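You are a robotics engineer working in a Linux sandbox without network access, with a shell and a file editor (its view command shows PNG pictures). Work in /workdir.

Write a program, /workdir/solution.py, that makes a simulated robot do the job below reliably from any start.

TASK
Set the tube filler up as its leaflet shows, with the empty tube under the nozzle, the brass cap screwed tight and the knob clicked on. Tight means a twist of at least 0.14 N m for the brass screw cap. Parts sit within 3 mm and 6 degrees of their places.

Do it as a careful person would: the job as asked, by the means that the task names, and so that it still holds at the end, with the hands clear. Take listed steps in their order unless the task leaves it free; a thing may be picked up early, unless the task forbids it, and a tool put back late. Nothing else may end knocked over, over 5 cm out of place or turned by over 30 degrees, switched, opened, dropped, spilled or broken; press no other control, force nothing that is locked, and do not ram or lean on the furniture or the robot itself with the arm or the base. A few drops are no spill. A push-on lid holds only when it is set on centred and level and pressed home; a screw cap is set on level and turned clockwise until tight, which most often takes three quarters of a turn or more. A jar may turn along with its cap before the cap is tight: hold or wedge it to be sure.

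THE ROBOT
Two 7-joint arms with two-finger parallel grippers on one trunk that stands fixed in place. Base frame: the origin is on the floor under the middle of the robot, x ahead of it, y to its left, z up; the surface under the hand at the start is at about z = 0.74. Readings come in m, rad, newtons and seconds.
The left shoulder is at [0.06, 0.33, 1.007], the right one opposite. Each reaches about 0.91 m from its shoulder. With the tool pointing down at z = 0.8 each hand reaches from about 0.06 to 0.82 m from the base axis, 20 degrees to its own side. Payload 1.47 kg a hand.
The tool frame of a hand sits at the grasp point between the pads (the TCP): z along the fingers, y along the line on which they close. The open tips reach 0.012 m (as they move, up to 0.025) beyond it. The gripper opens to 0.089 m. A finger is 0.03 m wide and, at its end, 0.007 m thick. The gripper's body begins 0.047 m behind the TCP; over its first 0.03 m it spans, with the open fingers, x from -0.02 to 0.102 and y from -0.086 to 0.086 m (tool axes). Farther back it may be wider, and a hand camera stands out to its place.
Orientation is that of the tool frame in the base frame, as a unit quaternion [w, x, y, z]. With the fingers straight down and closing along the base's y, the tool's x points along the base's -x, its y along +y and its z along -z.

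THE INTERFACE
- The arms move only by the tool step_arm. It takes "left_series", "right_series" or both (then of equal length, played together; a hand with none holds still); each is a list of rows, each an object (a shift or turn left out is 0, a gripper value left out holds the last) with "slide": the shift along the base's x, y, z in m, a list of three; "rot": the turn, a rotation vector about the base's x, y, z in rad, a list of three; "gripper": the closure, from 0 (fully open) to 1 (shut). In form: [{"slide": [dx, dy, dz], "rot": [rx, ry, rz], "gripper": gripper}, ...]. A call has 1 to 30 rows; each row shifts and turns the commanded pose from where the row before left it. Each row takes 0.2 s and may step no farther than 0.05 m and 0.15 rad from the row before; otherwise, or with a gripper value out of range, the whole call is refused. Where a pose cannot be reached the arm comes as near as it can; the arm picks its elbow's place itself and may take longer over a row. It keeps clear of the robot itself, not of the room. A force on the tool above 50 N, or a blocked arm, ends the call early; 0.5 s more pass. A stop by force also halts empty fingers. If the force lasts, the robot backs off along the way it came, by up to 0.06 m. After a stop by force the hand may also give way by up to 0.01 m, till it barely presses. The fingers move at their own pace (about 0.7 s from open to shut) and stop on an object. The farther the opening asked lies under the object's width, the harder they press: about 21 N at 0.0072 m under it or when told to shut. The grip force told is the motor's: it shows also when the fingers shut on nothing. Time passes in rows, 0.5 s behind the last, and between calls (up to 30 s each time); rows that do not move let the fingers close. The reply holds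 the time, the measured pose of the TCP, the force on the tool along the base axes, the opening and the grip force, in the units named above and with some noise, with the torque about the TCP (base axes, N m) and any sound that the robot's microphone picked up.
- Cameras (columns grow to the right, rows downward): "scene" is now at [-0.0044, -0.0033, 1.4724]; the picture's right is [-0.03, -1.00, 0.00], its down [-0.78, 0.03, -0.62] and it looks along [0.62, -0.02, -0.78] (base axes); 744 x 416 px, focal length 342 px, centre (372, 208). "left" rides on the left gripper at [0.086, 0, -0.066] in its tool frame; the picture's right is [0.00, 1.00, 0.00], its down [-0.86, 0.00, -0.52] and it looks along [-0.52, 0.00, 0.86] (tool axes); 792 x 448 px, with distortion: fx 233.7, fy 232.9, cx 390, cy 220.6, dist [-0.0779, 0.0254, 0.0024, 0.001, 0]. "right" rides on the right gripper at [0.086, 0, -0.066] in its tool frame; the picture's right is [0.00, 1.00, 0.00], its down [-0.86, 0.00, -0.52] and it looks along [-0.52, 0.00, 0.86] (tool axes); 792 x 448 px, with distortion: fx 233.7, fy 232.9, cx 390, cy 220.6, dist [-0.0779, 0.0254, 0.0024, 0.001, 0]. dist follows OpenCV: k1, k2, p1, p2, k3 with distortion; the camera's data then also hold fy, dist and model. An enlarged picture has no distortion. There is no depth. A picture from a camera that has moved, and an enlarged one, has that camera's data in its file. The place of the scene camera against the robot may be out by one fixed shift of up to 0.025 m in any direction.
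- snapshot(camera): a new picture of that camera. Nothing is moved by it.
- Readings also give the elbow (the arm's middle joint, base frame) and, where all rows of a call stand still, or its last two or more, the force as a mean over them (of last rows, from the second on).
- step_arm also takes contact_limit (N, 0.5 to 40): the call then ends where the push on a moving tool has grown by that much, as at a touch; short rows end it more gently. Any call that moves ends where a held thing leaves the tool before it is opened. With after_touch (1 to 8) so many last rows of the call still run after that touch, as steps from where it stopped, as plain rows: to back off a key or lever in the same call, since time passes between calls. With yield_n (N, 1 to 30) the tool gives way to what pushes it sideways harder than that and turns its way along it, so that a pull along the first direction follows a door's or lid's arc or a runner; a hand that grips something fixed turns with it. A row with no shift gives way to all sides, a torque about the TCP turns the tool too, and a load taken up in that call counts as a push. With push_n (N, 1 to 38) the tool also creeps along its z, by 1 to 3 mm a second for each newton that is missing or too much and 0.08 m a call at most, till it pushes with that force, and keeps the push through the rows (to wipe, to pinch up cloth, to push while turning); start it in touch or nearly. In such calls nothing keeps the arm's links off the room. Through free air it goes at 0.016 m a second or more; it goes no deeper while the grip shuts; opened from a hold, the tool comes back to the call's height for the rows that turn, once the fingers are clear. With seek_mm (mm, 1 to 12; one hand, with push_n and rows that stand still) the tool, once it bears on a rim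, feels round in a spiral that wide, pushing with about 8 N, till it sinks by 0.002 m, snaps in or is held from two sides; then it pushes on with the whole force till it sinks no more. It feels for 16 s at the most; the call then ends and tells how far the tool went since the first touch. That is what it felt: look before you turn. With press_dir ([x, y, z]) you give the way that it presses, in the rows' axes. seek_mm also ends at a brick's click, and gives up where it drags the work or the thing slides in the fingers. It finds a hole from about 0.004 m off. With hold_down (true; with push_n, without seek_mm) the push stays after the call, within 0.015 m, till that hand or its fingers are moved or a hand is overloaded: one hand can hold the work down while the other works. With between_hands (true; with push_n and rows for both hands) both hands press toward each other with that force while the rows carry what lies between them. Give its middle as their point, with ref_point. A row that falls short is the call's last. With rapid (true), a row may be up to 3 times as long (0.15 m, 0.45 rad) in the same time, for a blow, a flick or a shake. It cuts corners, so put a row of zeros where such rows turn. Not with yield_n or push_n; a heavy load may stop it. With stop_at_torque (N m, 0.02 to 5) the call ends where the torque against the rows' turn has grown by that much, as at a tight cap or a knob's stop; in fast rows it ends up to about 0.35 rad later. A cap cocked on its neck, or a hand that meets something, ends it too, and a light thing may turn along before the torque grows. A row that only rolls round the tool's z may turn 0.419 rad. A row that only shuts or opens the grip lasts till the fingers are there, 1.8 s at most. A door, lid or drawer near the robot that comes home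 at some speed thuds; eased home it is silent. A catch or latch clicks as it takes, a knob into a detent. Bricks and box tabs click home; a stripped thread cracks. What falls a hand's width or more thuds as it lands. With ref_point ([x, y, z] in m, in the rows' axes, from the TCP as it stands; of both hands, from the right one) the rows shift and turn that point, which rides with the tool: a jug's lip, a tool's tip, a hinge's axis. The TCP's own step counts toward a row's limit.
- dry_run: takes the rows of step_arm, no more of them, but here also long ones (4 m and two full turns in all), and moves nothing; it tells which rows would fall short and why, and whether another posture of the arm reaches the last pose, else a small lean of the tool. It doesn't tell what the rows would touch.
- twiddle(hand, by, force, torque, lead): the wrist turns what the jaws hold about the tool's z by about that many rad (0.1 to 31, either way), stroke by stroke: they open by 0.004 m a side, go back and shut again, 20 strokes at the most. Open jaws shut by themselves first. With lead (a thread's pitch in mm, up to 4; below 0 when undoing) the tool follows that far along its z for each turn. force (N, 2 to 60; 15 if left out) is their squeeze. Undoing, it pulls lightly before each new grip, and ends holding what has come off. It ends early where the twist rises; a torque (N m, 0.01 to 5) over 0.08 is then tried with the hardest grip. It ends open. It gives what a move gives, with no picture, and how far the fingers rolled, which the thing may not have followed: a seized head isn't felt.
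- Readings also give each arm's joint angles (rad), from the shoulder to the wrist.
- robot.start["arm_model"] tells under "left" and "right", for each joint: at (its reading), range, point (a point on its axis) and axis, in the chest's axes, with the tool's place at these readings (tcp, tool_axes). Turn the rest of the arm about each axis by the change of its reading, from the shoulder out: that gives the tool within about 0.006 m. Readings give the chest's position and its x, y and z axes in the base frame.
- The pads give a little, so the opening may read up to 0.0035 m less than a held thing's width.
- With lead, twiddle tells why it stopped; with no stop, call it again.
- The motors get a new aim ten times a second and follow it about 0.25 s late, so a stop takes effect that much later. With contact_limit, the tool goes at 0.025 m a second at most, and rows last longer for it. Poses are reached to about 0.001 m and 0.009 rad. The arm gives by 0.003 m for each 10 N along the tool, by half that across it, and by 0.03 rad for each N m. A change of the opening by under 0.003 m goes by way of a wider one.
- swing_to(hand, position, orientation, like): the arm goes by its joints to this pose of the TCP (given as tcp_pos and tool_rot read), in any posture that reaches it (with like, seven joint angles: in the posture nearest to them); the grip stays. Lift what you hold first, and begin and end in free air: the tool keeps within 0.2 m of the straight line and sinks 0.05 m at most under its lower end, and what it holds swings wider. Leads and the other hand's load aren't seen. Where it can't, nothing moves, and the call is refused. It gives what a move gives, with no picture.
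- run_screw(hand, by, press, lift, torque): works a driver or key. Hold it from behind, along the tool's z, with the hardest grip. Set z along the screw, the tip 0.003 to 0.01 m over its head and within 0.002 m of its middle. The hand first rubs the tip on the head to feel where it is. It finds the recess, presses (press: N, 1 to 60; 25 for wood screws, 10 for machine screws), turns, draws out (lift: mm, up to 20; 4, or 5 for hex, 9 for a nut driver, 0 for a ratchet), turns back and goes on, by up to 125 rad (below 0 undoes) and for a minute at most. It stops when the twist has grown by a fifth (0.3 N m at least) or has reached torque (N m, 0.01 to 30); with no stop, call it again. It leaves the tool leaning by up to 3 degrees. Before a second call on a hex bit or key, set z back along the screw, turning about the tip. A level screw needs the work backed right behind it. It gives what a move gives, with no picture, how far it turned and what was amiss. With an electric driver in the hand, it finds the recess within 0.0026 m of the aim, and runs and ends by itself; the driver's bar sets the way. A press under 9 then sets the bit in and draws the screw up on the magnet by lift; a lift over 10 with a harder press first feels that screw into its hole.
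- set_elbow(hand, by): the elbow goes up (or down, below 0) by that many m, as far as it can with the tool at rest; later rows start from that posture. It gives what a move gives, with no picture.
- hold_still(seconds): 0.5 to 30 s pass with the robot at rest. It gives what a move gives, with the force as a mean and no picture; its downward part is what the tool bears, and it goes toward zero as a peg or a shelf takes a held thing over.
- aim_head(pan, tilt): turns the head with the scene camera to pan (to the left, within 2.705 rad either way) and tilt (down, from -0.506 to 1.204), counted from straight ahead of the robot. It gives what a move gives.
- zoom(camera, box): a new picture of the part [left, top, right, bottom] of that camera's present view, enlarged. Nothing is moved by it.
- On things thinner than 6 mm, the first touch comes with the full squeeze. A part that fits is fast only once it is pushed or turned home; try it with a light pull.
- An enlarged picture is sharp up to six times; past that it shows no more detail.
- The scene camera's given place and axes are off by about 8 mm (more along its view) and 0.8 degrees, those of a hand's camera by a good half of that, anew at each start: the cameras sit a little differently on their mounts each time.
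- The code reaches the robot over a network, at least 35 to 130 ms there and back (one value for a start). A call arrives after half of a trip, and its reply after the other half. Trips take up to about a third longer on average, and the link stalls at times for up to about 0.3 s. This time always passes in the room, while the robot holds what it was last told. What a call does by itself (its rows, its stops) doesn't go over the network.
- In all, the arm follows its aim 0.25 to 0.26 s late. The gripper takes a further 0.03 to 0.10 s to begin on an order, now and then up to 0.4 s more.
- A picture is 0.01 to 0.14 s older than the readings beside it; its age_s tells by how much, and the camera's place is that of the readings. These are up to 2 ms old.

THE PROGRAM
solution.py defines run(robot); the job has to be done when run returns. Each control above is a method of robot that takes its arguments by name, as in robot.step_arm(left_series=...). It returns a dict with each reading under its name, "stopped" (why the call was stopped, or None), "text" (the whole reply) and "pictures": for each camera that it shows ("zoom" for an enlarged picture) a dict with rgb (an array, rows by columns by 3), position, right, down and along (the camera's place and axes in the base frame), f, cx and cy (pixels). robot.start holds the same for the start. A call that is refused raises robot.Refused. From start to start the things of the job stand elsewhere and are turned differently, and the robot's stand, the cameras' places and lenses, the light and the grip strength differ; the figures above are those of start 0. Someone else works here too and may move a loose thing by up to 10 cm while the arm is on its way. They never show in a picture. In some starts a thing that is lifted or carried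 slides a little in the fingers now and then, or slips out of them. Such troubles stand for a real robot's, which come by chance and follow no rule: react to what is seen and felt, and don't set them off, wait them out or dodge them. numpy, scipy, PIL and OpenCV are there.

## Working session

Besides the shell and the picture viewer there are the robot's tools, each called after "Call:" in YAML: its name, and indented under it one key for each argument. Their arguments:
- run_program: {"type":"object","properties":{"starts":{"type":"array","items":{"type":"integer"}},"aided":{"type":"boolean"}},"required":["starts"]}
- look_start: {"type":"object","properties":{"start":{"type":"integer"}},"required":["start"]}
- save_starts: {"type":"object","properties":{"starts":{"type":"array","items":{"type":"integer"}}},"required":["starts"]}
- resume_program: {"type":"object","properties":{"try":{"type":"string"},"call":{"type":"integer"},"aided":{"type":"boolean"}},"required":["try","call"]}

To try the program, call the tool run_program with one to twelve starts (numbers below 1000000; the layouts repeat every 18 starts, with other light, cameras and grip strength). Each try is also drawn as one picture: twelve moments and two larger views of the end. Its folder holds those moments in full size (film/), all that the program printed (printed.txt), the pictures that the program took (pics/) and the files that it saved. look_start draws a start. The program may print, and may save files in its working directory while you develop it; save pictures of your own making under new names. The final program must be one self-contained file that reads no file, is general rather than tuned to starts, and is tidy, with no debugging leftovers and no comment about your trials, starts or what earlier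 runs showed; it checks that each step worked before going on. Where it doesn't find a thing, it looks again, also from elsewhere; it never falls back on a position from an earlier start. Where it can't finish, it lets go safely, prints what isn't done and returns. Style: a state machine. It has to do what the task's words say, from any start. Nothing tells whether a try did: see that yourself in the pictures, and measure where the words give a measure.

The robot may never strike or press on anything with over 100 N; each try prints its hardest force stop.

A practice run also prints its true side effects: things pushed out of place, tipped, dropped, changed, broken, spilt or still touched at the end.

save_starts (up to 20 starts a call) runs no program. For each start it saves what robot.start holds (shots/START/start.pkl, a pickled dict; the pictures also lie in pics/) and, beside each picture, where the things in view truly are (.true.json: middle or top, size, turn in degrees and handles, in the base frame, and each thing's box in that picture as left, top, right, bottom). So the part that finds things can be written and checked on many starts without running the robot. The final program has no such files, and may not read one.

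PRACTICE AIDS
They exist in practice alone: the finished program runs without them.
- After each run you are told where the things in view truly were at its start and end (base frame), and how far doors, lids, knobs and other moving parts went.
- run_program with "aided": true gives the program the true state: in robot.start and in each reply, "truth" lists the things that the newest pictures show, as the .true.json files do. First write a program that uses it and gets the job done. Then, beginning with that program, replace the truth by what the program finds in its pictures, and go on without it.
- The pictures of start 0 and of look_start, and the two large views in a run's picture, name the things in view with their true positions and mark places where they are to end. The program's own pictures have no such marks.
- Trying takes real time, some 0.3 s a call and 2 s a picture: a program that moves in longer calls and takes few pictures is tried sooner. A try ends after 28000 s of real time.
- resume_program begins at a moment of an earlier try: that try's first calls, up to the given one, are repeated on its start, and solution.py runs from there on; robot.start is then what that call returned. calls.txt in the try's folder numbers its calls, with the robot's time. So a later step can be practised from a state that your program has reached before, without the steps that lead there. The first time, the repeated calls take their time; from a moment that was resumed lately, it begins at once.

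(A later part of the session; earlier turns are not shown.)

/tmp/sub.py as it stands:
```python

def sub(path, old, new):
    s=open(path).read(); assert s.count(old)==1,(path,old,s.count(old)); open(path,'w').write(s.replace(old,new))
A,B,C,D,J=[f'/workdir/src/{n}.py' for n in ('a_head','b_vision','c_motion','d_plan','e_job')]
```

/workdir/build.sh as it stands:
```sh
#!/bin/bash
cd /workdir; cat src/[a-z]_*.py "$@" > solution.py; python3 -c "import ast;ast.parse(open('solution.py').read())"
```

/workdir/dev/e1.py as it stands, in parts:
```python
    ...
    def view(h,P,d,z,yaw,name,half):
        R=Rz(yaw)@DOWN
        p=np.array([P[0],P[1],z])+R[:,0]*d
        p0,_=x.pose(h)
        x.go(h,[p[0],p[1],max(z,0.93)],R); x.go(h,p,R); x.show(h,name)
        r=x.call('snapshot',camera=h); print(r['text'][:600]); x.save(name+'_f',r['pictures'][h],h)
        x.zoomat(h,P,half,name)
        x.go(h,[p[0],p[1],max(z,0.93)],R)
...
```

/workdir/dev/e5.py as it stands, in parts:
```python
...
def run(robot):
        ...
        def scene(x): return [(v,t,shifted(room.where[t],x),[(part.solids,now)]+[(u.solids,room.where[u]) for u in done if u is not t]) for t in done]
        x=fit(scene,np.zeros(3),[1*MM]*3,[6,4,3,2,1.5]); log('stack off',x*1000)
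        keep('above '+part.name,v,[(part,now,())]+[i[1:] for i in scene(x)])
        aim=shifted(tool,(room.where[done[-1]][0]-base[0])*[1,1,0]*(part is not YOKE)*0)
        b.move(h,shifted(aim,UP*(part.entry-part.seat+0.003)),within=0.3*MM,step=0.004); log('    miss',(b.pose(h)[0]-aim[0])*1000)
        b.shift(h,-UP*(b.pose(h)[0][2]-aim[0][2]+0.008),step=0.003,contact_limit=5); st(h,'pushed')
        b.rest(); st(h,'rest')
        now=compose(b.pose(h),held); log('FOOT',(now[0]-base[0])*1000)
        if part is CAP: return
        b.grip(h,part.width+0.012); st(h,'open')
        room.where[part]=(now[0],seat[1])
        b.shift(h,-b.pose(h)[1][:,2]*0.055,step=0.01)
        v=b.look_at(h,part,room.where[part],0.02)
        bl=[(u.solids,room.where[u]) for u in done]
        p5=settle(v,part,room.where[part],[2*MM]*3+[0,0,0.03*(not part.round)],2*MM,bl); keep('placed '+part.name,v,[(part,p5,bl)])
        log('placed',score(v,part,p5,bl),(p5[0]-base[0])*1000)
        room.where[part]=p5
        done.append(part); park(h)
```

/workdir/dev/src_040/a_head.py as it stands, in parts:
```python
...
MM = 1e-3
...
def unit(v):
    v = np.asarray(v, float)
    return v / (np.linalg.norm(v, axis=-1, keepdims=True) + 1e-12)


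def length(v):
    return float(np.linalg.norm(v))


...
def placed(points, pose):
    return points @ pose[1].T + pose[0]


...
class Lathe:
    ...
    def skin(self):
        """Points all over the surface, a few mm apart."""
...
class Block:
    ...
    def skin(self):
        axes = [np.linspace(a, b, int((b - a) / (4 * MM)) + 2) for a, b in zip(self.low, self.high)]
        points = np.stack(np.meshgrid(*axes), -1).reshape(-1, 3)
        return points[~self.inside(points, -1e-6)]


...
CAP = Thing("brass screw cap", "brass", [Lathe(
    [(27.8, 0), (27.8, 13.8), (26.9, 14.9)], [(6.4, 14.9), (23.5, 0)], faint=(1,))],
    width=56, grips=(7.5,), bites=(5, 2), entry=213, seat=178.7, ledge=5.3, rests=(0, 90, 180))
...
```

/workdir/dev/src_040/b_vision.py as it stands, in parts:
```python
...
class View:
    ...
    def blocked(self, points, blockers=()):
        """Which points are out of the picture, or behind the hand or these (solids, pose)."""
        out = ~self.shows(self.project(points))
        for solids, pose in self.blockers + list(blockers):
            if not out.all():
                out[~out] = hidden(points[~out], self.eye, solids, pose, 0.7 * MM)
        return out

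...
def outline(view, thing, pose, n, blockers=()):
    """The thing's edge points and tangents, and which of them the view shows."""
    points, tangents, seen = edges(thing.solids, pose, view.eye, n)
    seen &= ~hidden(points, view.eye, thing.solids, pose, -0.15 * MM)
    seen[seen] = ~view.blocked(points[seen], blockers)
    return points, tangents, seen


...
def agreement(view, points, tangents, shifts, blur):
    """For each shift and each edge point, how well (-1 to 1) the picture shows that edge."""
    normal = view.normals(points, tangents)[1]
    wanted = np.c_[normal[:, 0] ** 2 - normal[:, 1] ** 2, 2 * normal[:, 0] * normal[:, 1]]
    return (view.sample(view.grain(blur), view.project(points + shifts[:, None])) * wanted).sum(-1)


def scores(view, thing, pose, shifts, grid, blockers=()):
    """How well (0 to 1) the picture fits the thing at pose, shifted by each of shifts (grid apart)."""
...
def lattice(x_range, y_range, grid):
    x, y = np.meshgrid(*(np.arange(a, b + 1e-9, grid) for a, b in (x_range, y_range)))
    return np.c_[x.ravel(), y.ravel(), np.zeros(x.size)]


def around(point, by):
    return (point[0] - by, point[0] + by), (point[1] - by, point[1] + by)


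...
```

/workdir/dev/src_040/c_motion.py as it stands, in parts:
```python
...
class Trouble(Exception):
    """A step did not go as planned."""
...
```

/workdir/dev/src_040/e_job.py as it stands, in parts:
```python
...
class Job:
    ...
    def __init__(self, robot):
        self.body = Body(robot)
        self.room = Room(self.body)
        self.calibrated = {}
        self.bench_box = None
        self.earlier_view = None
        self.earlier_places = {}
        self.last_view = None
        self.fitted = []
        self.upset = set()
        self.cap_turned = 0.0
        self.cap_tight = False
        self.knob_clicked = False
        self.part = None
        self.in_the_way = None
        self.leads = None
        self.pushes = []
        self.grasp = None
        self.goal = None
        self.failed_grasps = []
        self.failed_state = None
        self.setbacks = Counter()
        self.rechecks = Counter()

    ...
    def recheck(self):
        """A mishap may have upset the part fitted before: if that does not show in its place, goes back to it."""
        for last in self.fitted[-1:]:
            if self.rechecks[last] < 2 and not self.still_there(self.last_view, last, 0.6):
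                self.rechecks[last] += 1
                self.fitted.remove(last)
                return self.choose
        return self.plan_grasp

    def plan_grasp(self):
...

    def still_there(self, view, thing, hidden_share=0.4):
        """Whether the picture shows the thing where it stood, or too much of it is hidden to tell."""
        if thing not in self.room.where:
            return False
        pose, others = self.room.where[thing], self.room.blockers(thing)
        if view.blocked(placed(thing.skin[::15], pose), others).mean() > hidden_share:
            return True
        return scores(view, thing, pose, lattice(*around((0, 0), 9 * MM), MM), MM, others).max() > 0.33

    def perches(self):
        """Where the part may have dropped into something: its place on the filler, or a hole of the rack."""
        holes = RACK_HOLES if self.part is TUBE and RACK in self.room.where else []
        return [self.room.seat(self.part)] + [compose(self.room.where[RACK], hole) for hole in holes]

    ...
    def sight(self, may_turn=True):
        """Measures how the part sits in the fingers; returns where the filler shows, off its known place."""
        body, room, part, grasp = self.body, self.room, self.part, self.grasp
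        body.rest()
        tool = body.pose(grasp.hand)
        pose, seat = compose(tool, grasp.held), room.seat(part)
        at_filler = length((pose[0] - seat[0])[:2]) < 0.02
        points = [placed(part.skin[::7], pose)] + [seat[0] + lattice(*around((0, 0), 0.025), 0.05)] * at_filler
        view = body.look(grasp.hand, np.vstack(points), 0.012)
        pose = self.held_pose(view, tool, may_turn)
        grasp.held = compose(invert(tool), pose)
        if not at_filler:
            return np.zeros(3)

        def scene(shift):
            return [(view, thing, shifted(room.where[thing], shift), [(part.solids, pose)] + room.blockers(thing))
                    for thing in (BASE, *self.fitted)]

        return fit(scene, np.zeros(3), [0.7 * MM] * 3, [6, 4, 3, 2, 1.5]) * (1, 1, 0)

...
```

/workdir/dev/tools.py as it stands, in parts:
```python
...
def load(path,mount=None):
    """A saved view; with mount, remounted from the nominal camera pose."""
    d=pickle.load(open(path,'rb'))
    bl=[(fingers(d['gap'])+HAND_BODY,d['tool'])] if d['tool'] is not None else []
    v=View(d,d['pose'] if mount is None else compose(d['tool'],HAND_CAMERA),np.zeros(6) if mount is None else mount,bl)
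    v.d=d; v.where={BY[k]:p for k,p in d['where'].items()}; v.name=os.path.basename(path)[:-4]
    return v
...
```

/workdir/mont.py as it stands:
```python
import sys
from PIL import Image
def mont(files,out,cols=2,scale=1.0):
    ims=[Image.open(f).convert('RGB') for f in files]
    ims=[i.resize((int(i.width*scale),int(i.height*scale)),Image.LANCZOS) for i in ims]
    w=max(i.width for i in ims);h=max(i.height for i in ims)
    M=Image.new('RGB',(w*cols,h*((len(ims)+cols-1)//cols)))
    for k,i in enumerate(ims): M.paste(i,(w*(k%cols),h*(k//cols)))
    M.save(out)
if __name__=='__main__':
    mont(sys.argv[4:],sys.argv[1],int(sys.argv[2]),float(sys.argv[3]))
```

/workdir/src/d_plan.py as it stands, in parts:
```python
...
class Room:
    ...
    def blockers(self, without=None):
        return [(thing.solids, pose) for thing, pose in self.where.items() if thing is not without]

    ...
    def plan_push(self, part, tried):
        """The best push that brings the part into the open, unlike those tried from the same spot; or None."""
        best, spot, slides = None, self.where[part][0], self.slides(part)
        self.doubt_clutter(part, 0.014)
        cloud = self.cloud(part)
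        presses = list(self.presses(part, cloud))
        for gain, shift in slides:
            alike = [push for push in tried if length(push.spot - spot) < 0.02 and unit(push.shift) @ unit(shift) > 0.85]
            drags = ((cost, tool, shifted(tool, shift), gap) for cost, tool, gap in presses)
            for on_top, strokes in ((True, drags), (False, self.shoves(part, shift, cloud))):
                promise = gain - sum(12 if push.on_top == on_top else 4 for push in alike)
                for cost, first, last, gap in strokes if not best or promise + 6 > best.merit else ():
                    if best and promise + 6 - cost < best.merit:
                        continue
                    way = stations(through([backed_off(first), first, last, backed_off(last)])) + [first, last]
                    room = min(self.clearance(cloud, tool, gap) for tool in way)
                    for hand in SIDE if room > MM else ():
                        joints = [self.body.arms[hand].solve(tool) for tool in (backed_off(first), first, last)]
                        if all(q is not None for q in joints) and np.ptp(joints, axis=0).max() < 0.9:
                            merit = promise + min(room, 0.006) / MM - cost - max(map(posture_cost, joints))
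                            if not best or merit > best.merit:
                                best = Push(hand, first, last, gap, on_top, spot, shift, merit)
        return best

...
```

View /tmp/m.png

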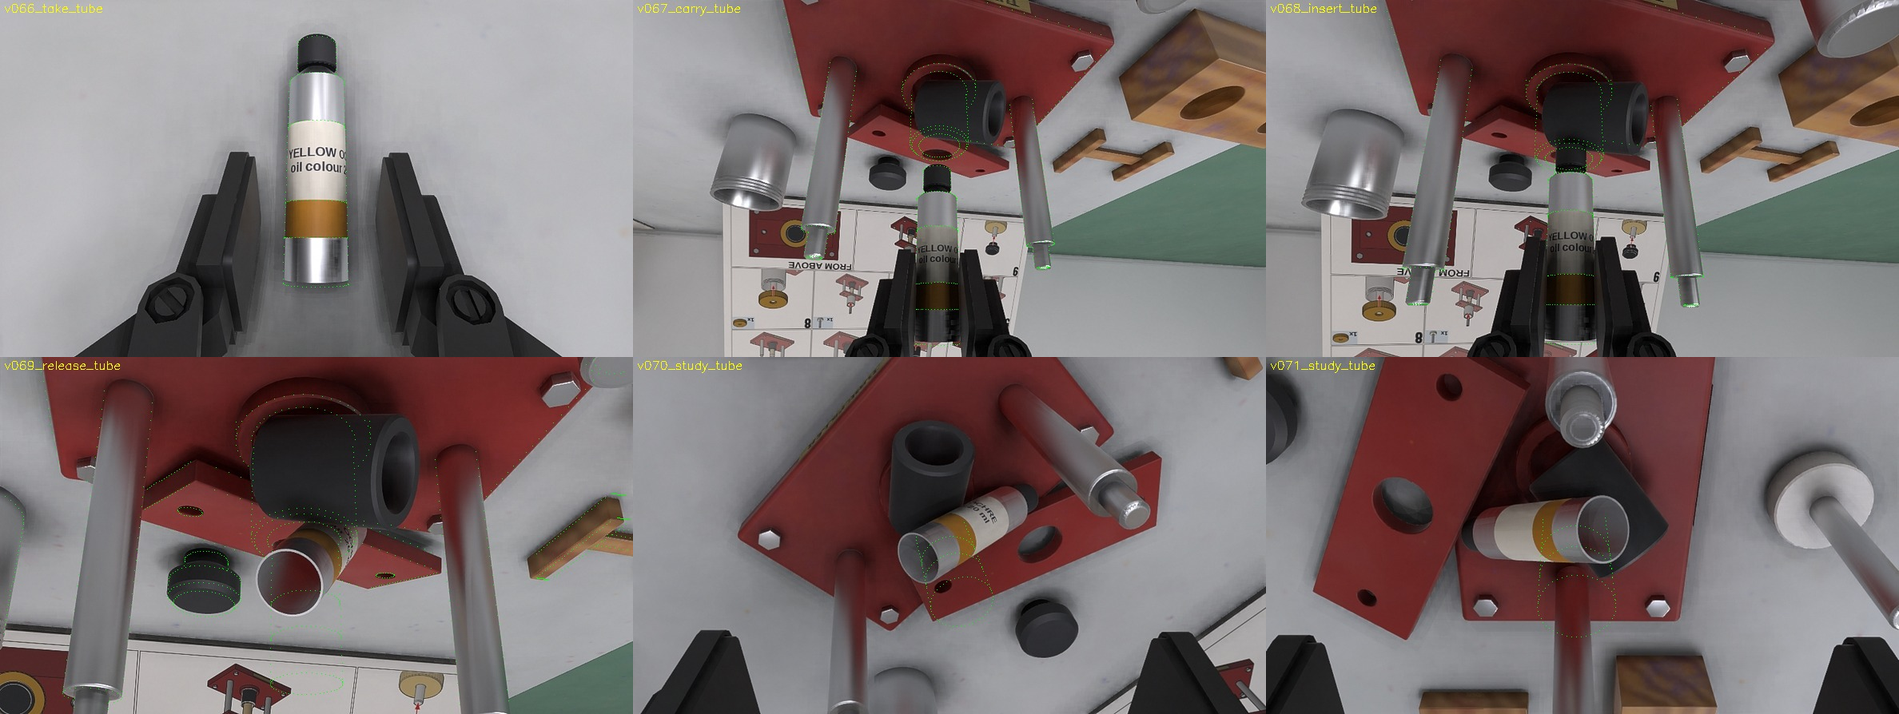

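```bash
cd /workdir; cat dev/tools.py; cat dev/trace.py; ls runs | tail -40
```

```text
import sys,pickle,time,json,glob; sys.path.insert(0,'/workdir')
import importlib,types
S=types.ModuleType('S'); sys.modules['S']=S
exec(compile(''.join(open(f).read() for f in sorted(glob.glob('/workdir/src/[a-z]_*.py'))),'/workdir/all.py','exec'),S.__dict__)
globals().update({k:v for k,v in S.__dict__.items() if not k.startswith('__')})
from PIL import Image
np.set_printoptions(precision=3,suppress=True,linewidth=200)
def truth(s):
    T={}
    for c in ['scene','left','right']:
        for t in json.load(open(f'/workdir/shots/{s%18}/pics/000_{c}.true.json'))['things']: T[t['name']]=np.array(t['centre'])
    T['empty tube']=T['empty paint tube']; T['base']=T['yoke']-[0.05,0.178,0]; T['rack']=T['empty tube']-[0,0.032,0]
    return T
def paint(img,view,thing,pose,col=(0,255,0),n=64,blockers=()):
    p,t,seen=outline(view,thing,pose,n,blockers)
    for u in np.round(view.project(p[seen])).astype(int): img[u[1],u[0]]=col
    return img

import glob, os
BY={t.name:t for t in [BASE,RACK,BATTENS,*PARTS]}
def load(path,mount=None):
    """A saved view; with mount, remounted from the nominal camera pose."""
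    d=pickle.load(open(path,'rb'))
    bl=[(fingers(d['gap'])+HAND_BODY,d['tool'])] if d['tool'] is not None else []
    v=View(d,d['pose'] if mount is None else compose(d['tool'],HAND_CAMERA),np.zeros(6) if mount is None else mount,bl)
    v.d=d; v.where={BY[k]:p for k,p in d['where'].items()}; v.name=os.path.basename(path)[:-4]
    return v
def state_at(run,call):
    fs=sorted(glob.glob(f'{run}/state_*.pkl')); f=[x for x in fs if int(os.path.basename(x)[6:10])<=call][-1]
    return pickle.load(open(f,'rb'))
def ps(p): return 'None' if p is None else f"{np.round(p[0]*1000,1)} tilt {np.degrees(tilt_of(p)):.1f} az {np.degrees(np.arctan2(p[1][1,2],p[1][0,2]) if np.sin(tilt_of(p))>.1 else yaw_of(p[1])):.0f}"
def draw(v,items,blockers=(),label=''):
    img=v.rgb.copy()
    for th,pose in items:
        p,t,seen=outline(v,th,pose,64,blockers)
        for u in np.round(v.project(p[seen])).astype(int): img[u[1],u[0]]=(0,255,0)
    cv2.putText(img,label or getattr(v,'name',''),(5,15),0,.5,(255,255,0)); return img
def sheet(imgs,cols,path='/tmp/m.png',scale=1):
    imgs=[cv2.resize(cv2.resize(i,(792,448)),None,fx=scale,fy=scale,interpolation=cv2.INTER_AREA) for i in imgs]
    while len(imgs)%cols: imgs.append(imgs[0]*0)
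    cv2.imwrite(path,np.vstack([np.hstack(imgs[i:i+cols]) for i in range(0,len(imgs),cols)])[...,::-1])
MOUNTS=pickle.load(open('/workdir/dev/mounts.pkl','rb'))
def loadc(path):
    run=os.path.dirname(path); cam=pickle.load(open(path,'rb'))['camera']
    return load(path,MOUNTS[run][cam]) if run in MOUNTS and cam in SIDE else load(path)
def job_at(path):
    """A Job restored from a state file (no robot)."""
    st=pickle.load(open(path,'rb')); n=int(os.path.dirname(path).split('start')[1])
    class R: start=pickle.load(open(f'/workdir/shots/{n%18}/start.pkl','rb'))
    j=Job(R); j.room.where={BY[k]:p for k,p in st['where'].items()}; j.room.clutter=st['clutter'].astype(float); j.body.mounts=st['mounts']
    j.fitted=[BY[k] for k in st['fitted']]; j.part=BY.get(st['part']); j.goal=st['goal']; j.grasp=st['grasp'] and Grasp(**st['grasp']); j.body.readings=dict(R.start)
    return j
def put_hand(j,hand,tool,gap):
    x,y,z,w=Rotation.from_matrix(tool[1]).as_quat(); r=j.body.readings
    r[hand+'_tcp_pos']=tool[0]; r[hand+'_tool_rot']=[w,x,y,z]; r[hand+'_finger_gap']=gap; r[hand+'_joint angles']=j.body.arms[hand].solve(tool)
def topdown(j,tools=(),shift=None,half=.16,px=448):
    r=j.room; c=j.part.middle(r.where[j.part]); img=np.full((px,792,3),255,np.uint8); k=px/2/half
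    def dots(P,col=None):
        for p in P[np.argsort(P[:,2])]:
            h=np.clip((p[2]-TABLE_Z)/.06,0,1); cv2.circle(img,(int(396-(p[1]-c[1])*k),int(px/2-(p[0]-c[0])*k)),2,col or (int(200-200*h),)*2+(int(200-50*h),),-1)
    dots(r.cloud(j.part)); dots(placed(j.part.skin,r.where[j.part]),(0,170,0))
    if shift is not None: dots(placed(j.part.skin[::4],r.where[j.part])+shift,(120,230,120))
    for t,gap in tools: dots(placed(np.vstack([b.skin() for b in fingers(gap)[0::4]+fingers(gap)[1::4]])[::3],t),(230,0,0))
    return img
def with_fixtures(j,run):
    f=sorted(glob.glob(f'{run}/v*calibrate*.pkl'))[-1]; v=load(f); st=pickle.load(open(sorted(glob.glob(f'{run}/state_*_choose.pkl'))[0],'rb'))
    j.room.fixtures=clutter(v,{BY[k]:p for k,p in st['where'].items()},BULKY); j.room.clutter=np.unique(np.vstack([j.room.fixtures,j.room.clutter]).round(5),axis=0); return j


# ================= development tracing (not part of the final program)
import pickle, time, traceback, functools
LOG=open('log.txt','w'); np.set_printoptions(precision=2,suppress=True,linewidth=220)
JOB=[None]; VIEWS=[]; STATE=['']; NC=[0]
def log(*a): print(*a,file=LOG,flush=True)
def ps(p): return 'None' if p is None else f"{p[0]*1000} tilt {np.degrees(tilt_of(p)):.1f} az {np.degrees(np.arctan2(p[1][1,2],p[1][0,2]) if np.sin(tilt_of(p))>.1 else yaw_of(p[1])):.0f}"
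_call=Body.call
def call(self,name,**k):
    NC[0]+=1
    try: return _call(self,name,**k)
    finally:
        r=self.readings
        if name not in('zoom','snapshot'):
            hs=[h for h in SIDE if h+'_series' in k or k.get('hand')==h]
            extra=[l[:90] for l in r['text'].split('\n') if not l.startswith(('left','right','chest','head ','clock'))]
            opts={a:b for a,b in k.items() if a in('contact_limit','push_n','seek_mm','by')}
            for h in hs: log(f"      #{NC[0]} {r['clock']} {name} {h[0]} n{len(k.get(h+'_series',[]))}",opts or '',np.array(r[h+'_tcp_pos'])*1000,'F',r[h+'_ft_force'],'gap',r[h+'_finger_gap'],r[h+'_grasp_force'],'q',np.round(self.joints(h)[2:],1),extra or '')
            if name=='twiddle': log('   twiddle keys',[(a,r[a]) for a in r if not a.startswith(('left','right','chest','head ','text','pictures'))])
Body.call=call
class Rec: pass
_zoom=Body.zoom
def zoom(self,camera,box):
    v=_zoom(self,camera,box); j=JOB[0]; r=Rec(); r.v,r.items,r.cam=v,[],camera
    r.name=f"v{len(VIEWS):03d}_{STATE[0]}_{j.part.name.split()[-1] if j.part else ''}"; v.rec=r
    r.d=dict(rgb=v.rgb,f=v.f,cx=v.centre[0]+.5,cy=v.centre[1]+.5,camera=camera,call=NC[0],tool=self.pose(camera) if camera in SIDE else None,gap=self.gap(camera) if camera in SIDE else None,where={t.name:p for t,p in j.room.where.items()})
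    r.where=dict(j.room.where); VIEWS.append(r); return v
Body.zoom=zoom
def flush():
    for r in VIEWS:
        if r.v is None: continue
        v=r.v; img=v.rgb.copy(); where=r.where if r.cam in SIDE else JOB[0].room.where
        for th,pose in r.items or list(where.items()):
            p,t,seen=outline(v,th,pose,48,[(o.solids,q) for o,q in where.items() if o is not th])
            for u in np.round(v.project(p[seen])).astype(int): img[u[1],u[0]]=(0,255,0)
        cv2.putText(img,r.name,(5,15),0,.5,(255,255,0)); cv2.imwrite(r.name+'.jpg',img[...,::-1],[1,92])
        pickle.dump(dict(r.d,pose=(v.eye,v.R),items=[(t.name,p) for t,p in r.items]),open(r.name+'.pkl','wb')); r.v=r.d=None
def dump(j):
    N=lambda t: t and t.name
    return dict(where={t.name:p for t,p in j.room.where.items()},clutter=j.room.clutter.astype(np.float32),mounts=j.body.mounts,cal=j.calibrated,fitted=[t.name for t in j.fitted],upset=[t.name for t in j.upset],
        first={t.name:p for t,p in j.earlier_places.items()},box=j.bench_box,tight=j.cap_tight,part=N(j.part),grasp=j.grasp and dict(j.grasp.__dict__),goal=j.goal,carried={h:p.name for h,p in j.body.carried.items()})
def traced(name,after=None):
    f=getattr(Job,name)
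    @functools.wraps(f)
    def g(self,*a,**k):
        JOB[0]=self
        if not after:
            flush(); STATE[0]=name; log(f"== {name} {self.part and self.part.name} #{NC[0]} t={self.body.readings['clock']} cpu={time.process_time():.0f}")
            pickle.dump(dump(self),open(f'state_{NC[0]:04d}_{name}.pkl','wb'))
        try: r=f(self,*a,**k)
        except Trouble as t:
            if not after: log('!! TROUBLE',t)
            raise
        if after: after(self,r,*a)
        return r
    setattr(Job,name,g)
for n in 'find_base calibrate choose survey examine look_for study recheck plan_grasp make_room push_free take carry insert press_on release accept put_aside tighten recover give_up finish'.split(): traced(n)
sc=lambda j,v,p,t=None: round(score(v,t or j.part,p,j.room.blockers(t or j.part)),2)
def a_rec(j,r,views,bel):
    for v in views: v.rec.items.append((j.part,r or bel))
    log('   recognise',[v.rec.name[:4] for v in views],r and [sc(j,v,r) for v in views],ps(r),'believed',ps(bel))
traced('recognise',a_rec)
def a_conf(j,r,v,bel):
    v.rec.items.append((j.part,r or bel)); log('   confirm',v.rec.name[:4],r and sc(j,v,r),ps(r),'believed',ps(bel))
traced('confirm',a_conf)
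def a_sight(j,r):
    v=VIEWS[-1].v; p=compose(j.body.pose(j.grasp.hand),j.grasp.held); v.rec.items+=[(j.part,p)]+[(t,shifted(j.room.where[t],r)) for t in [BASE]+j.fitted]
    log('   sight',v.rec.name[:4],sc(j,v,p),'held',j.grasp.held[0]*1000,'slid',(j.grasp.held[0]-j.grasp.taken[0])*1000,'pose',ps(p),'stack',r*1000)
traced('sight',a_sight)
traced('lower',lambda j,r: log('   lower',r,'height %.1f'%(j.height()*1000),(compose(j.body.pose(j.grasp.hand),j.grasp.held)[0]-j.goal[0])[:2]*1000))
traced('locate',lambda j,r,v,things: things and log('   locate',v.rec.name[:4],{t.name.split()[-1]:(j.room.where[t][0]*1000).round().tolist()+[round(score(v,t,j.room.where[t]),2)] if t in j.room.where else None for t in things}))
traced('matches',lambda j,r,v,*a: log('   matches',v.rec.name[:4],[(ps(p),sc(j,v,p)) for p in r[:4]]))
traced('changes',lambda j,r,v,*a: log('   changes',[(p*1000).round() for p in r[:5]]))
traced('calibrate_hand',lambda j,r,h: log('   calibrated',h,ps(r),j.body.mounts[h]*1000))
def a_in(j,r,p):
    if STATE[0]=='release':
        v=VIEWS[-1].v; v.rec.items.append((j.part,p)); log('   placed',v.rec.name[:4],r,sc(j,v,p),(p[0]-j.room.seat(j.part)[0])*1000,'tilt %.1f'%np.degrees(tilt_of(p)))
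traced('in_place',a_in)
def a_reach(j,r,part,g,*a):
    v=VIEWS[-1].v
    if v: v.rec.items.append((part,j.room.where[part]))
    log('   reached',part.name,g.hand,'kind',g.kind,'lean %.2f'%angle_between(g.tool[1][:,2],-UP),'yaw %.2f'%yaw_of(g.tool[1]@DOWN),'merit %.1f'%g.merit,ps(j.room.where[part]),v and sc(j,v,j.room.where[part],part),'held',g.held[0]*1000)
traced('reach_round',a_reach)
def run(robot):
    j=Job(robot); JOB[0]=j
    try: j.run()
    except Exception: log(traceback.format_exc()); print(traceback.format_exc()[-600:])
    flush(); log('END',j.body.readings['clock'],time.process_time(),{t.name:ps(p) for t,p in j.room.where.items() if t is CAP},dict(setbacks=sum(j.setbacks.values())))
_pp=Room.plan_push
def plan_push(self,part,tried):
    r=_pp(self,part,tried); log('   push',r and (r.hand,r.first[0]*1000,r.last[0]*1000,r.shift*1000,r.first[1][:,2],'top' if r.on_top else 'behind',round(r.gap,3),round(r.merit,1))); return r
Room.plan_push=plan_push
026_start39
026_start40
027_start41
027_start42
027_start43
027_start44
027_start45
027_start46
028_start45
029_start47
029_start48
029_start49
029_start50
029_start51
029_start52
029_start53
029_start54
029_start55
029_start56
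030_start57
030_start58
030_start59
030_start60
030_start61
030_start62
031_start59
032_start57
033_start57
034_start59
035_start61
036_start58
037_start61
038_start61
039_start61
040_start63
040_start64
040_start65
040_start66
040_start67
040_start68
```

```bash
cd /workdir; export PYTHONPATH=$PYTHONPATH:/workdir; cat > dev/last_test.py <<'EOF'
from dev.tools import *
from collections import defaultdict
out=defaultdict(list)
for run in sorted(glob.glob('runs/02[5-9]*')+glob.glob('runs/030*')+glob.glob('runs/040*')):
    for f in sorted(glob.glob(run+'/v*_carry_*.pkl')):
        v=load(f); items=[(BY[n],p) for n,p in v.d['items']]
        if len(items)<3: continue
        part,pose=items[0]; last,lp=items[-1]
        bl=[(part.solids,pose)]+[(t.solids,p) for t,p in v.where.items() if t is not last]
        hid=v.blocked(placed(last.skin[::15],lp),bl).mean()
        pts,tg,seen=outline(v,last,lp,32,bl)
        s=scores(v,last,lp,lattice(*around((0,0),2*MM),MM),MM,bl).max()
        e=agreement(v,pts[seen],tg[seen],lattice(*around((0,0),2*MM),MM),1.0).mean(1).max() if seen.any() else np.nan
        out[last.name].append((round(s,2),round(float(e),2),round(hid,2),int(seen.sum()),f[5:-4]))
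for k,l in out.items():
    l.sort(key=lambda r:r[1]); print(k,len(l),'median',np.median([r[:3] for r in l],axis=0))
    for r in l[:6]: print('   ',r)
EOF
time python3 dev/last_test.py
```

```text
tube socket 51 median [0.56 0.76 0.42]
    (np.float64(-0.02), -0.03, np.float64(0.55), 77, '025_start33/v082_carry_tube')
    (np.float64(0.03), 0.03, np.float64(0.29), 108, '030_start58/v042_carry_tube')
    (np.float64(0.06), 0.06, np.float64(0.45), 95, '025_start33/v106_carry_tube')
    (np.float64(0.06), 0.06, np.float64(0.29), 108, '030_start58/v065_carry_tube')
    (np.float64(0.08), 0.1, np.float64(0.29), 108, '040_start67/v067_carry_tube')
    (np.float64(0.2), 0.2, np.float64(0.45), 96, '030_start58/v107_carry_tube')
empty tube 28 median [ 0. nan  1.]
    (np.float64(0.0), nan, np.float64(1.0), 0, '025_start31/v044_carry_yoke')
    (np.float64(0.0), nan, np.float64(1.0), 0, '025_start32/v049_carry_yoke')
    (np.float64(0.0), nan, np.float64(1.0), 0, '026_start37/v040_carry_yoke')
    (np.float64(0.0), nan, np.float64(1.0), 0, '026_start38/v059_carry_yoke')
    (np.float64(0.0), nan, np.float64(1.0), 0, '026_start39/v045_carry_yoke')
    (np.float64(0.0), nan, np.float64(1.0), 0, '026_start40/v036_carry_yoke')
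yoke 27 median [0.39 0.7  0.61]
    (np.float64(0.18), 0.5, np.float64(0.64), 25, '029_start53/v029_carry_nozzle')
    (np.float64(0.2), 0.55, np.float64(0.64), 25, '027_start44/v047_carry_nozzle')
    (np.float64(0.18), 0.56, np.float64(0.64), 24, '027_start45/v046_carry_nozzle')
    (np.float64(0.2), 0.59, np.float64(0.64), 25, '029_start54/v026_carry_nozzle')
    (np.float64(0.22), 0.6, np.float64(0.62), 27, '029_start48/v030_carry_nozzle')
    (np.float64(0.2), 0.61, np.float64(0.64), 25, '029_start52/v026_carry_nozzle')
brass nozzle 26 median [0.73  nan 0.79]
    (np.float64(0.55), 0.58, np.float64(0.47), 97, '026_start38/v088_carry_barrel')
    (np.float64(0.64), 0.64, np.float64(0.47), 93, '026_start39/v096_carry_barrel')
    (np.float64(0.65), 0.65, np.float64(0.53), 95, '025_start31/v072_carry_barrel')
    (np.float64(0.59), 0.66, np.float64(0.47), 96, '027_start43/v074_carry_barrel')
    (np.float64(0.61), 0.68, np.float64(0.49), 96, '040_start66/v104_carry_barrel')
    (np.float64(0.68), 0.69, np.float64(0.79), 62, '029_start50/v042_carry_barrel')
steel barrel 26 median [0.59  0.775 0.5  ]
    (np.float64(0.58), 0.64, np.float64(0.5), 74, '026_start38/v098_carry_piston')
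    (np.float64(0.59), 0.68, np.float64(0.5), 72, '029_start53/v039_carry_piston')
    (np.float64(0.68), 0.73, np.float64(0.5), 72, '029_start56/v037_carry_piston')
    (np.float64(0.45), 0.74, np.float64(0.53), 71, '040_start63/v130_carry_piston')
    (np.float64(0.56), 0.75, np.float64(0.5), 72, '029_start52/v036_carry_piston')
    (np.float64(0.49), 0.76, np.float64(0.5), 74, '027_start43/v096_carry_piston')
piston 26 median [0.    nan 0.98]
    (np.float64(0.0), 0.17, np.float64(0.98), 3, '027_start45/v132_carry_cap')
    (np.float64(0.0), 0.29, np.float64(0.98), 2, '026_start40/v166_carry_cap')
    (np.float64(0.0), 0.33, np.float64(1.0), 2, '027_start43/v106_carry_cap')
    (np.float64(0.0), 0.34, np.float64(0.98), 4, '029_start53/v044_carry_cap')
    (np.float64(0.0), 0.34, np.float64(0.98), 1, '029_start54/v041_carry_cap')
    (np.float64(0.0), 0.36, np.float64(0.98), 2, '027_start41/v092_carry_cap')
brass screw cap 25 median [0.65  nan 0.41]
    (np.float64(0.52), 0.55, np.float64(0.71), 29, '027_start43/v121_carry_knob')
    (np.float64(0.46), 0.55, np.float64(0.78), 25, '030_start62/v120_carry_knob')
    (np.float64(0.6), 0.6, np.float64(0.39), 56, '027_start45/v143_carry_knob')
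    (np.float64(0.61), 0.61, np.float64(0.41), 48, '029_start50/v058_carry_knob')
    (np.float64(0.55), 0.64, np.float64(0.71), 27, '025_start31/v120_carry_knob')
    (np.float64(0.0), 0.65, np.float64(0.85), 8, '025_start32/v120_carry_knob')
real	0m11.768s
user	0m9.513s
sys	0m1.091s
```

```bash
cd /workdir; export PYTHONPATH=$PYTHONPATH:/workdir; sed -i 's/for r in l\[:6\]: print/for r in (l[:22] if "socket" in k else []): print/' dev/last_test.py; python3 dev/last_test.py | head -24; python3 mont.py /tmp/m.png 3 0.7 runs/025_start33/v082_carry_tube.jpg runs/025_start33/v106_carry_tube.jpg runs/030_start58/v042_carry_tube.jpg runs/030_start58/v065_carry_tube.jpg runs/030_start58/v107_carry_tube.jpg runs/040_start67/v067_carry_tube.jpg
```

```text
tube socket 51 median [0.56 0.76 0.42]
    (np.float64(-0.02), -0.03, np.float64(0.55), 77, '025_start33/v082_carry_tube')
    (np.float64(0.03), 0.03, np.float64(0.29), 108, '030_start58/v042_carry_tube')
    (np.float64(0.06), 0.06, np.float64(0.45), 95, '025_start33/v106_carry_tube')
    (np.float64(0.06), 0.06, np.float64(0.29), 108, '030_start58/v065_carry_tube')
    (np.float64(0.08), 0.1, np.float64(0.29), 108, '040_start67/v067_carry_tube')
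    (np.float64(0.2), 0.2, np.float64(0.45), 96, '030_start58/v107_carry_tube')
    (np.float64(0.22), 0.32, np.float64(0.81), 44, '030_start58/v136_carry_tube')
    (np.float64(0.27), 0.33, np.float64(0.71), 49, '030_start58/v081_carry_tube')
    (np.float64(0.32), 0.35, np.float64(0.68), 55, '030_start58/v094_carry_tube')
    (np.float64(-0.0), 0.37, np.float64(0.74), 28, '030_start58/v108_carry_tube')
    (np.float64(0.36), 0.43, np.float64(0.81), 51, '030_start58/v121_carry_tube')
    (np.float64(0.36), 0.43, np.float64(0.55), 82, '040_start67/v041_carry_tube')
    (np.float64(0.3), 0.47, np.float64(0.77), 29, '025_start33/v107_carry_tube')
    (np.float64(0.44), 0.47, np.float64(0.29), 104, '027_start43/v026_carry_tube')
    (np.float64(0.41), 0.48, np.float64(0.48), 87, '040_start63/v065_carry_tube')
    (np.float64(0.0), 0.54, np.float64(0.81), 20, '025_start33/v083_carry_tube')
    (np.float64(0.58), 0.58, np.float64(0.29), 105, '025_start33/v059_carry_tube')
    (np.float64(0.59), 0.68, np.float64(0.65), 53, '026_start38/v045_carry_tube')
    (np.float64(0.7), 0.7, np.float64(0.29), 104, '027_start46/v052_carry_tube')
    (np.float64(0.56), 0.72, np.float64(0.81), 49, '040_start68/v026_carry_tube')
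    (np.float64(0.74), 0.74, np.float64(0.29), 104, '025_start32/v038_carry_tube')
    (np.float64(0.57), 0.74, np.float64(0.68), 47, '027_start45/v026_carry_tube')
empty tube 28 median [ 0. nan  1.]
```

View /tmp/m.png

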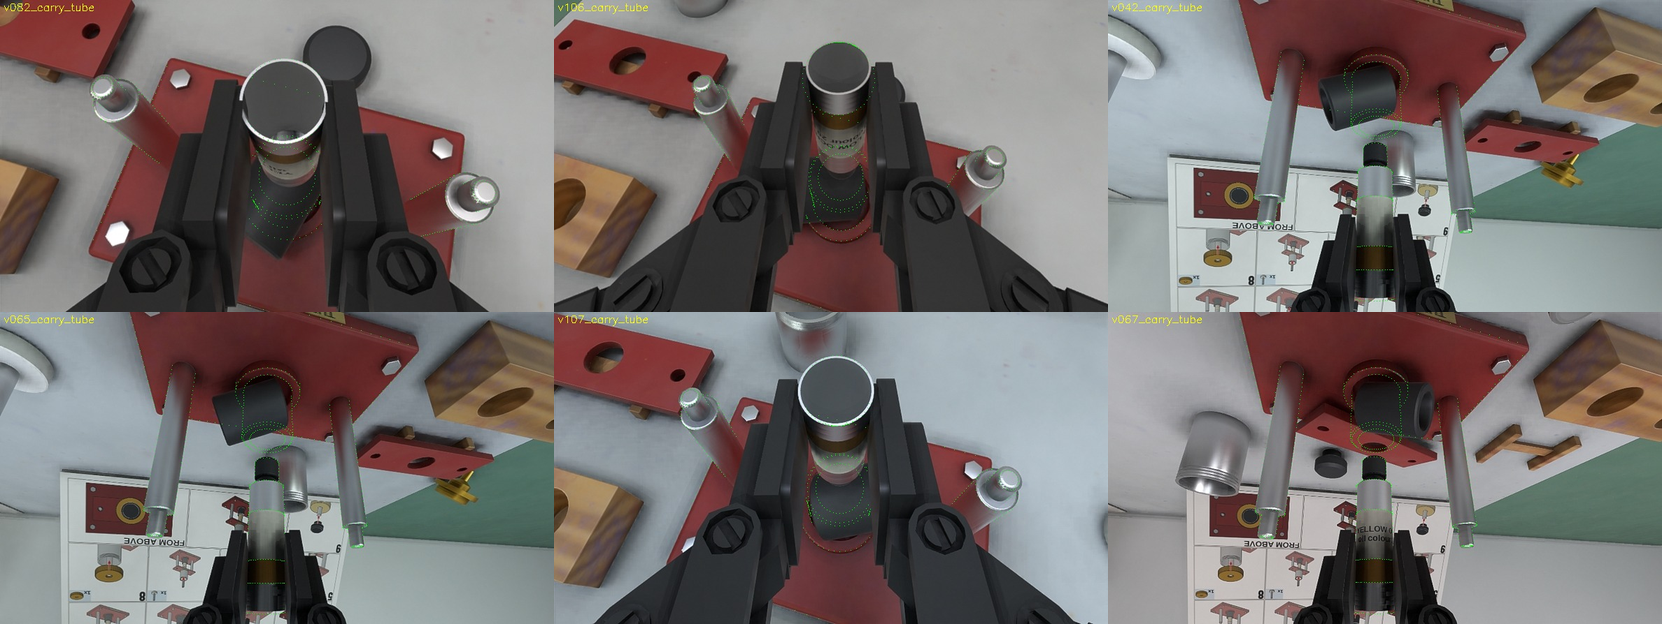

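```bash
cd /workdir; export PYTHONPATH=$PYTHONPATH:/workdir; cat > dev/last_test.py <<'EOF'
from dev.tools import *
from collections import defaultdict
out=defaultdict(list)
for run in sorted(glob.glob('runs/01[5-9]*')+glob.glob('runs/02*')+glob.glob('runs/030*')+glob.glob('runs/040*')):
    for f in sorted(glob.glob(run+'/v*_carry_*.pkl')+glob.glob(run+'/v*_insert_*.pkl')+glob.glob(run+'/v*_press_on_*.pkl')):
        try: v=load(f); items=[(BY[n],p) for n,p in v.d['items']]
        except Exception as e: continue
        if len(items)<3: continue
        part,pose=items[0]; last,lp=items[-1]; lp=v.where.get(last,lp)
        bl=[(part.solids,pose)]+[(t.solids,p) for t,p in v.where.items() if t is not last]
        hid=v.blocked(placed(last.skin[::15],lp),bl).mean()
        if hid>0.6: continue
        s=scores(v,last,lp,lattice(*around((0,0),9*MM),MM),MM,bl).max()
        out[last.name].append((round(float(s),2),round(float(hid),2),f[5:-4]))
for k,l in out.items():
    l.sort(); print(k,len(l),'median',np.median([r[:2] for r in l],axis=0))
    for r in l[:14]:
        if r[0]<.5: print('   ',r)
EOF
time python3 dev/last_test.py
```

```text
tube socket 107 median [0.49 0.35]
    (0.05, 0.35, '030_start58/v055_insert_tube')
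    (0.05, 0.35, '030_start58/v071_insert_tube')
    (0.06, 0.35, '030_start58/v070_insert_tube')
    (0.07, 0.29, '030_start58/v065_carry_tube')
    (0.07, 0.35, '030_start58/v046_insert_tube')
    (0.07, 0.35, '030_start58/v047_insert_tube')
    (0.08, 0.32, '040_start67/v068_insert_tube')
    (0.08, 0.35, '030_start58/v056_insert_tube')
    (0.08, 0.35, '030_start58/v067_insert_tube')
    (0.08, 0.39, '030_start58/v057_insert_tube')
    (0.09, 0.29, '030_start58/v042_carry_tube')
    (0.09, 0.35, '030_start58/v069_insert_tube')
    (0.09, 0.35, '030_start58/v073_insert_tube')
    (0.09, 0.45, '025_start33/v076_insert_tube')
steel barrel 52 median [0.61 0.5 ]
    (0.48, 0.42, '027_start44/v069_carry_piston')
    (0.48, 0.48, '040_start68/v068_carry_piston')
brass screw cap 46 median [0.67 0.39]
yoke 20 median [0.64 0.11]
    (0.42, 0.51, '026_start38/v074_insert_nozzle')
    (0.44, 0.1, '026_start40/v070_carry_nozzle')
    (0.46, 0.1, '016_start11/v036_carry_nozzle')
    (0.47, 0.09, '040_start63/v108_carry_nozzle')
    (0.47, 0.46, '026_start37/v065_insert_nozzle')
brass nozzle 5 median [0.6  0.47]
real	0m15.211s
user	0m11.323s
sys	0m1.769s
```

```bash
cd /workdir; export PYTHONPATH=$PYTHONPATH:/workdir; sed -i 's/for r in l\[:14\]:/for r in l[14:70]:/' dev/last_test.py; python3 dev/last_test.py | head -45
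```

```text
tube socket 107 median [0.49 0.35]
    (0.1, 0.29, '030_start58/v060_insert_tube')
    (0.1, 0.32, '030_start58/v043_insert_tube')
    (0.1, 0.32, '030_start58/v066_insert_tube')
    (0.1, 0.32, '030_start58/v068_insert_tube')
    (0.1, 0.35, '030_start58/v045_insert_tube')
    (0.1, 0.35, '030_start58/v054_insert_tube')
    (0.1, 0.42, '025_start33/v071_insert_tube')
    (0.1, 0.55, '025_start33/v082_carry_tube')
    (0.11, 0.29, '030_start58/v051_insert_tube')
    (0.11, 0.32, '030_start58/v075_insert_tube')
    (0.11, 0.35, '030_start58/v048_insert_tube')
    (0.11, 0.35, '030_start58/v058_insert_tube')
    (0.12, 0.35, '030_start58/v053_insert_tube')
    (0.12, 0.35, '030_start58/v072_insert_tube')
    (0.13, 0.32, '030_start58/v059_insert_tube')
    (0.13, 0.35, '030_start58/v052_insert_tube')
    (0.13, 0.42, '025_start33/v075_insert_tube')
    (0.14, 0.35, '030_start58/v044_insert_tube')
    (0.14, 0.35, '030_start58/v049_insert_tube')
    (0.14, 0.35, '030_start58/v050_insert_tube')
    (0.14, 0.45, '025_start33/v072_insert_tube')
    (0.17, 0.29, '030_start58/v074_insert_tube')
    (0.17, 0.45, '025_start33/v074_insert_tube')
    (0.19, 0.29, '025_start33/v077_insert_tube')
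    (0.19, 0.29, '040_start67/v067_carry_tube')
    (0.19, 0.45, '025_start33/v073_insert_tube')
    (0.19, 0.45, '025_start33/v106_carry_tube')
    (0.2, 0.42, '030_start58/v076_insert_tube')
    (0.21, 0.58, '030_start58/v090_insert_tube')
    (0.27, 0.45, '030_start58/v107_carry_tube')
    (0.35, 0.55, '040_start67/v041_carry_tube')
    (0.41, 0.48, '040_start63/v065_carry_tube')
    (0.44, 0.29, '027_start43/v026_carry_tube')
    (0.45, 0.29, '015_start7/v016_carry_tube')
    (0.45, 0.29, '016_start11/v016_carry_tube')
    (0.46, 0.29, '019_start22/v017_carry_tube')
    (0.46, 0.29, '019_start25/v016_carry_tube')
    (0.47, 0.29, '029_start50/v016_carry_tube')
    (0.47, 0.35, '025_start33/v066_insert_tube')
    (0.49, 0.35, '025_start33/v069_insert_tube')
steel barrel 52 median [0.61 0.5 ]
brass screw cap 46 median [0.67 0.39]
yoke 20 median [0.64 0.11]
brass nozzle 5 median [0.6  0.47]
```

```bash
cd /workdir; cat dev/e10.py; ls runs/040_start67/state_03[789]*; cat > /tmp/e.py <<'EOF'
exec(open('/tmp/sub.py').read())
sub(J,'''        """A mishap may have upset the part fitted before: if that does not show in its place, goes back to it."""
        for last in self.fitted[-1:]:
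            if self.rechecks[last] < 2 and not self.still_there(self.last_view, last, 0.6):
                self.rechecks[last] += 1
                self.fitted.remove(last)
                return self.choose
        return self.plan_grasp
''','''        """A mishap may have upset the part fitted before: if that does not show in its place, goes back to it."""
        return self.choose if self.reopens_last_step(self.last_view) else self.plan_grasp
''')
sub(J,'''    def still_there(self, view, thing, hidden_share=0.4):
''','''    def still_there(self, view, thing, hidden_share=0.4, blockers=()):
''')
sub(J,'''        pose, others = self.room.where[thing], self.room.blockers(thing)
        if view.blocked(''','''        pose, others = self.room.where[thing], self.room.blockers(thing) + list(blockers)
        if view.blocked(''')
sub(J,'''    def perches(self):
''','''    def reopens_last_step(self, view, blockers=()):
        """Counts the part fitted last as not fitted if the picture shows it gone from its place; tells whether so."""
        for last in self.fitted[-1:]:
            if self.rechecks[last] < 3 and not self.still_there(view, last, 0.6, blockers):
                self.rechecks[last] += 1
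                self.fitted.remove(last)
                return True
        return False

    def perches(self):
''')
sub(J,'''            return np.zeros(3)

        def scene(shift):''','''            return np.zeros(3)
        if self.reopens_last_step(view, [(part.solids, pose)]):
            raise Trouble(f"the part below the {part.name} is out of its place")

        def scene(shift):''')
sub(J,'''        self.knob_clicked = False
        tool, pose = body.pose''','''        self.knob_clicked = False
        self.cap_tight &= part is not CAP
        tool, pose = body.pose''')
sub(D,'''            alike = [push for push in tried if length(push.spot - spot) < 0.02 and unit(push.shift) @ unit(shift) > 0.85]
''','''            alike = [push for push in tried
                     if length(push.spot - spot) < 0.02 and unit(push.shift) @ unit(shift) > 0.85]
''')
EOF
python3 /tmp/e.py; grep -n "cap_tight" src/e_job.py
```

```text
def restore(robot):
    import pickle,glob
    n=int(open('/workdir/dev/resume.txt').read().split()[0]); f=open('/workdir/dev/resume.txt').read().split()[1]
    st0=pickle.load(open(f'/workdir/shots/{n%18}/start.pkl','rb')); st=pickle.load(open(f,'rb')); BY={t.name:t for t in [BASE,RACK,BATTENS,*PARTS]}
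    class R:
        start=dict(st0,**{k:v for k,v in robot.start.items() if k!='pictures'}); Refused=robot.Refused
        def __getattr__(s,n): return getattr(robot,n)
    j=Job(R()); JOB[0]=j; j.room.where={BY[k]:p for k,p in st['where'].items()}; j.room.clutter=st['clutter'].astype(float); j.body.mounts=st['mounts']; j.calibrated=st['cal']
    j.fitted=[BY[k] for k in st['fitted']]; j.upset={BY[k] for k in st['upset']}; j.part=BY.get(st['part']); j.bench_box=st['box']; j.earlier_places={BY[k]:p for k,p in st['first'].items()}; j.cap_tight=st['tight']
    j.body.call('hold_still',seconds=.5); j.body.lenses['scene']=j.body.call('snapshot',camera='scene')['pictures']['scene']
    fs=sorted(glob.glob(f.rsplit('/',1)[0]+'/v*.pkl')); call=int(f.rsplit('/',1)[1][6:10])
    ds=[(a,pickle.load(open(a,'rb'))) for a,b in zip(fs,fs[1:]) if 'survey' in a and 'examine' in b]; d=[d for a,d in ds if d['call']<=call][-1]; j.earlier_view=j.last_view=View(d,d['pose'],np.zeros(6))
    d=pickle.load(open([a for a in fs if 'calibrate' in a][-1],'rb')); st=pickle.load(open(sorted(glob.glob(f.rsplit('/',1)[0]+'/state_*_choose.pkl'))[0],'rb'))
    j.room.fixtures=clutter(View(d,d['pose'],np.zeros(6)),{BY[k]:p for k,p in st['where'].items()},BULKY)
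    return j
def run(robot):
    j=restore(robot); target=j.part
    def start(): return j.recover
    def choose(c=j.choose): return None if target in j.fitted else c()
    j.find_base,j.choose=start,choose
    try: j.run()
    except Exception: log(traceback.format_exc()); print(traceback.format_exc()[-600:])
    flush(); log('END',j.body.readings['clock'],time.process_time())
runs/040_start67/state_0378_plan_grasp.pkl
runs/040_start67/state_0378_recheck.pkl
runs/040_start67/state_0378_take.pkl
runs/040_start67/state_0394_carry.pkl
runs/040_start67/state_0399_insert.pkl
40:        self.cap_tight = False
113:        if CAP in self.fitted and not self.cap_tight:
250:        self.cap_tight &= part is not CAP
377:        self.cap_tight = stops == 2 and (sunk + fed) / 2 > 0.6 * (CAP.seat - CAP_TIGHT)
378:        if stops == 2 and not self.cap_tight:
383:        if not self.cap_tight:
411:        print("Not done:", ", ".join(undone + ["tightening the cap"] * (not self.cap_tight)))
```

```bash
cd /workdir; cat > /tmp/e.py <<'EOF'
exec(open('/tmp/sub.py').read())
sub(J,'''        self.cap_tight &= part is not CAP
''','''        if part is CAP:
            self.cap_turned, self.cap_tight = 0.0, False
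''')
EOF
python3 /tmp/e.py; echo "67 /workdir/runs/040_start67/state_0378_take.pkl" > dev/resume.txt; ./build.sh dev/trace.py dev/e10.py
```

```text
(no output)
```

Call:
resume_program:
  try: "040_start67"
  call: 378

```text
start 67: the program ran to its end; ended at 1413 s after 150 calls; force stops 0; side effects: none; picture: runs/041_start67/film.png
truly, at the start (base frame, m): tube socket middle [0.697, 0.149, 0.761], turned -30.0 degrees; empty paint tube middle [0.489, 0.202, 0.785], turned -90.0 degrees; yoke middle [0.584, 0.178, 0.756], turned -90.0 degrees; brass nozzle middle [0.348, 0.014, 0.76], turned -136.0 degrees; steel barrel middle [0.632, -0.124, 0.771], turned 179.0 degrees; piston middle [0.434, 0.019, 0.781], turned -62.0 degrees; brass screw cap middle [0.454, -0.208, 0.747], turned 31.0 degrees; palm knob middle [0.655, -0.019, 0.752], turned -60.0 degrees; brass-gear roll middle [0.527, -0.38, 0.774], turned -90.0 degrees; two-gear roll middle [0.599, -0.375, 0.774], turned -90.0 degrees; black-gear roll middle [0.671, -0.372, 0.774], turned -90.0 degrees
truly, at the end (base frame, m): tube socket middle [0.534, 0.0, 0.775], turned -92.0 degrees; empty paint tube middle [0.534, 0.0, 0.8], turned -96.0 degrees; yoke middle [0.6, 0.017, 0.755], turned -116.0 degrees; brass nozzle middle [0.348, 0.014, 0.76], turned -136.0 degrees; steel barrel middle [0.632, -0.124, 0.771], turned 179.0 degrees; piston middle [0.433, 0.02, 0.781], turned -62.0 degrees; brass screw cap middle [0.454, -0.208, 0.747], turned 31.0 degrees; palm knob middle [0.655, -0.019, 0.752], turned -60.0 degrees; brass-gear roll middle [0.527, -0.38, 0.774], turned -90.0 degrees; two-gear roll middle [0.599, -0.375, 0.774], turned -90.0 degrees; bearing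 comb middle [0.549, -0.74, 0.759], turned -90.0 degrees
carry: the part below the empty tube is out of its place
```

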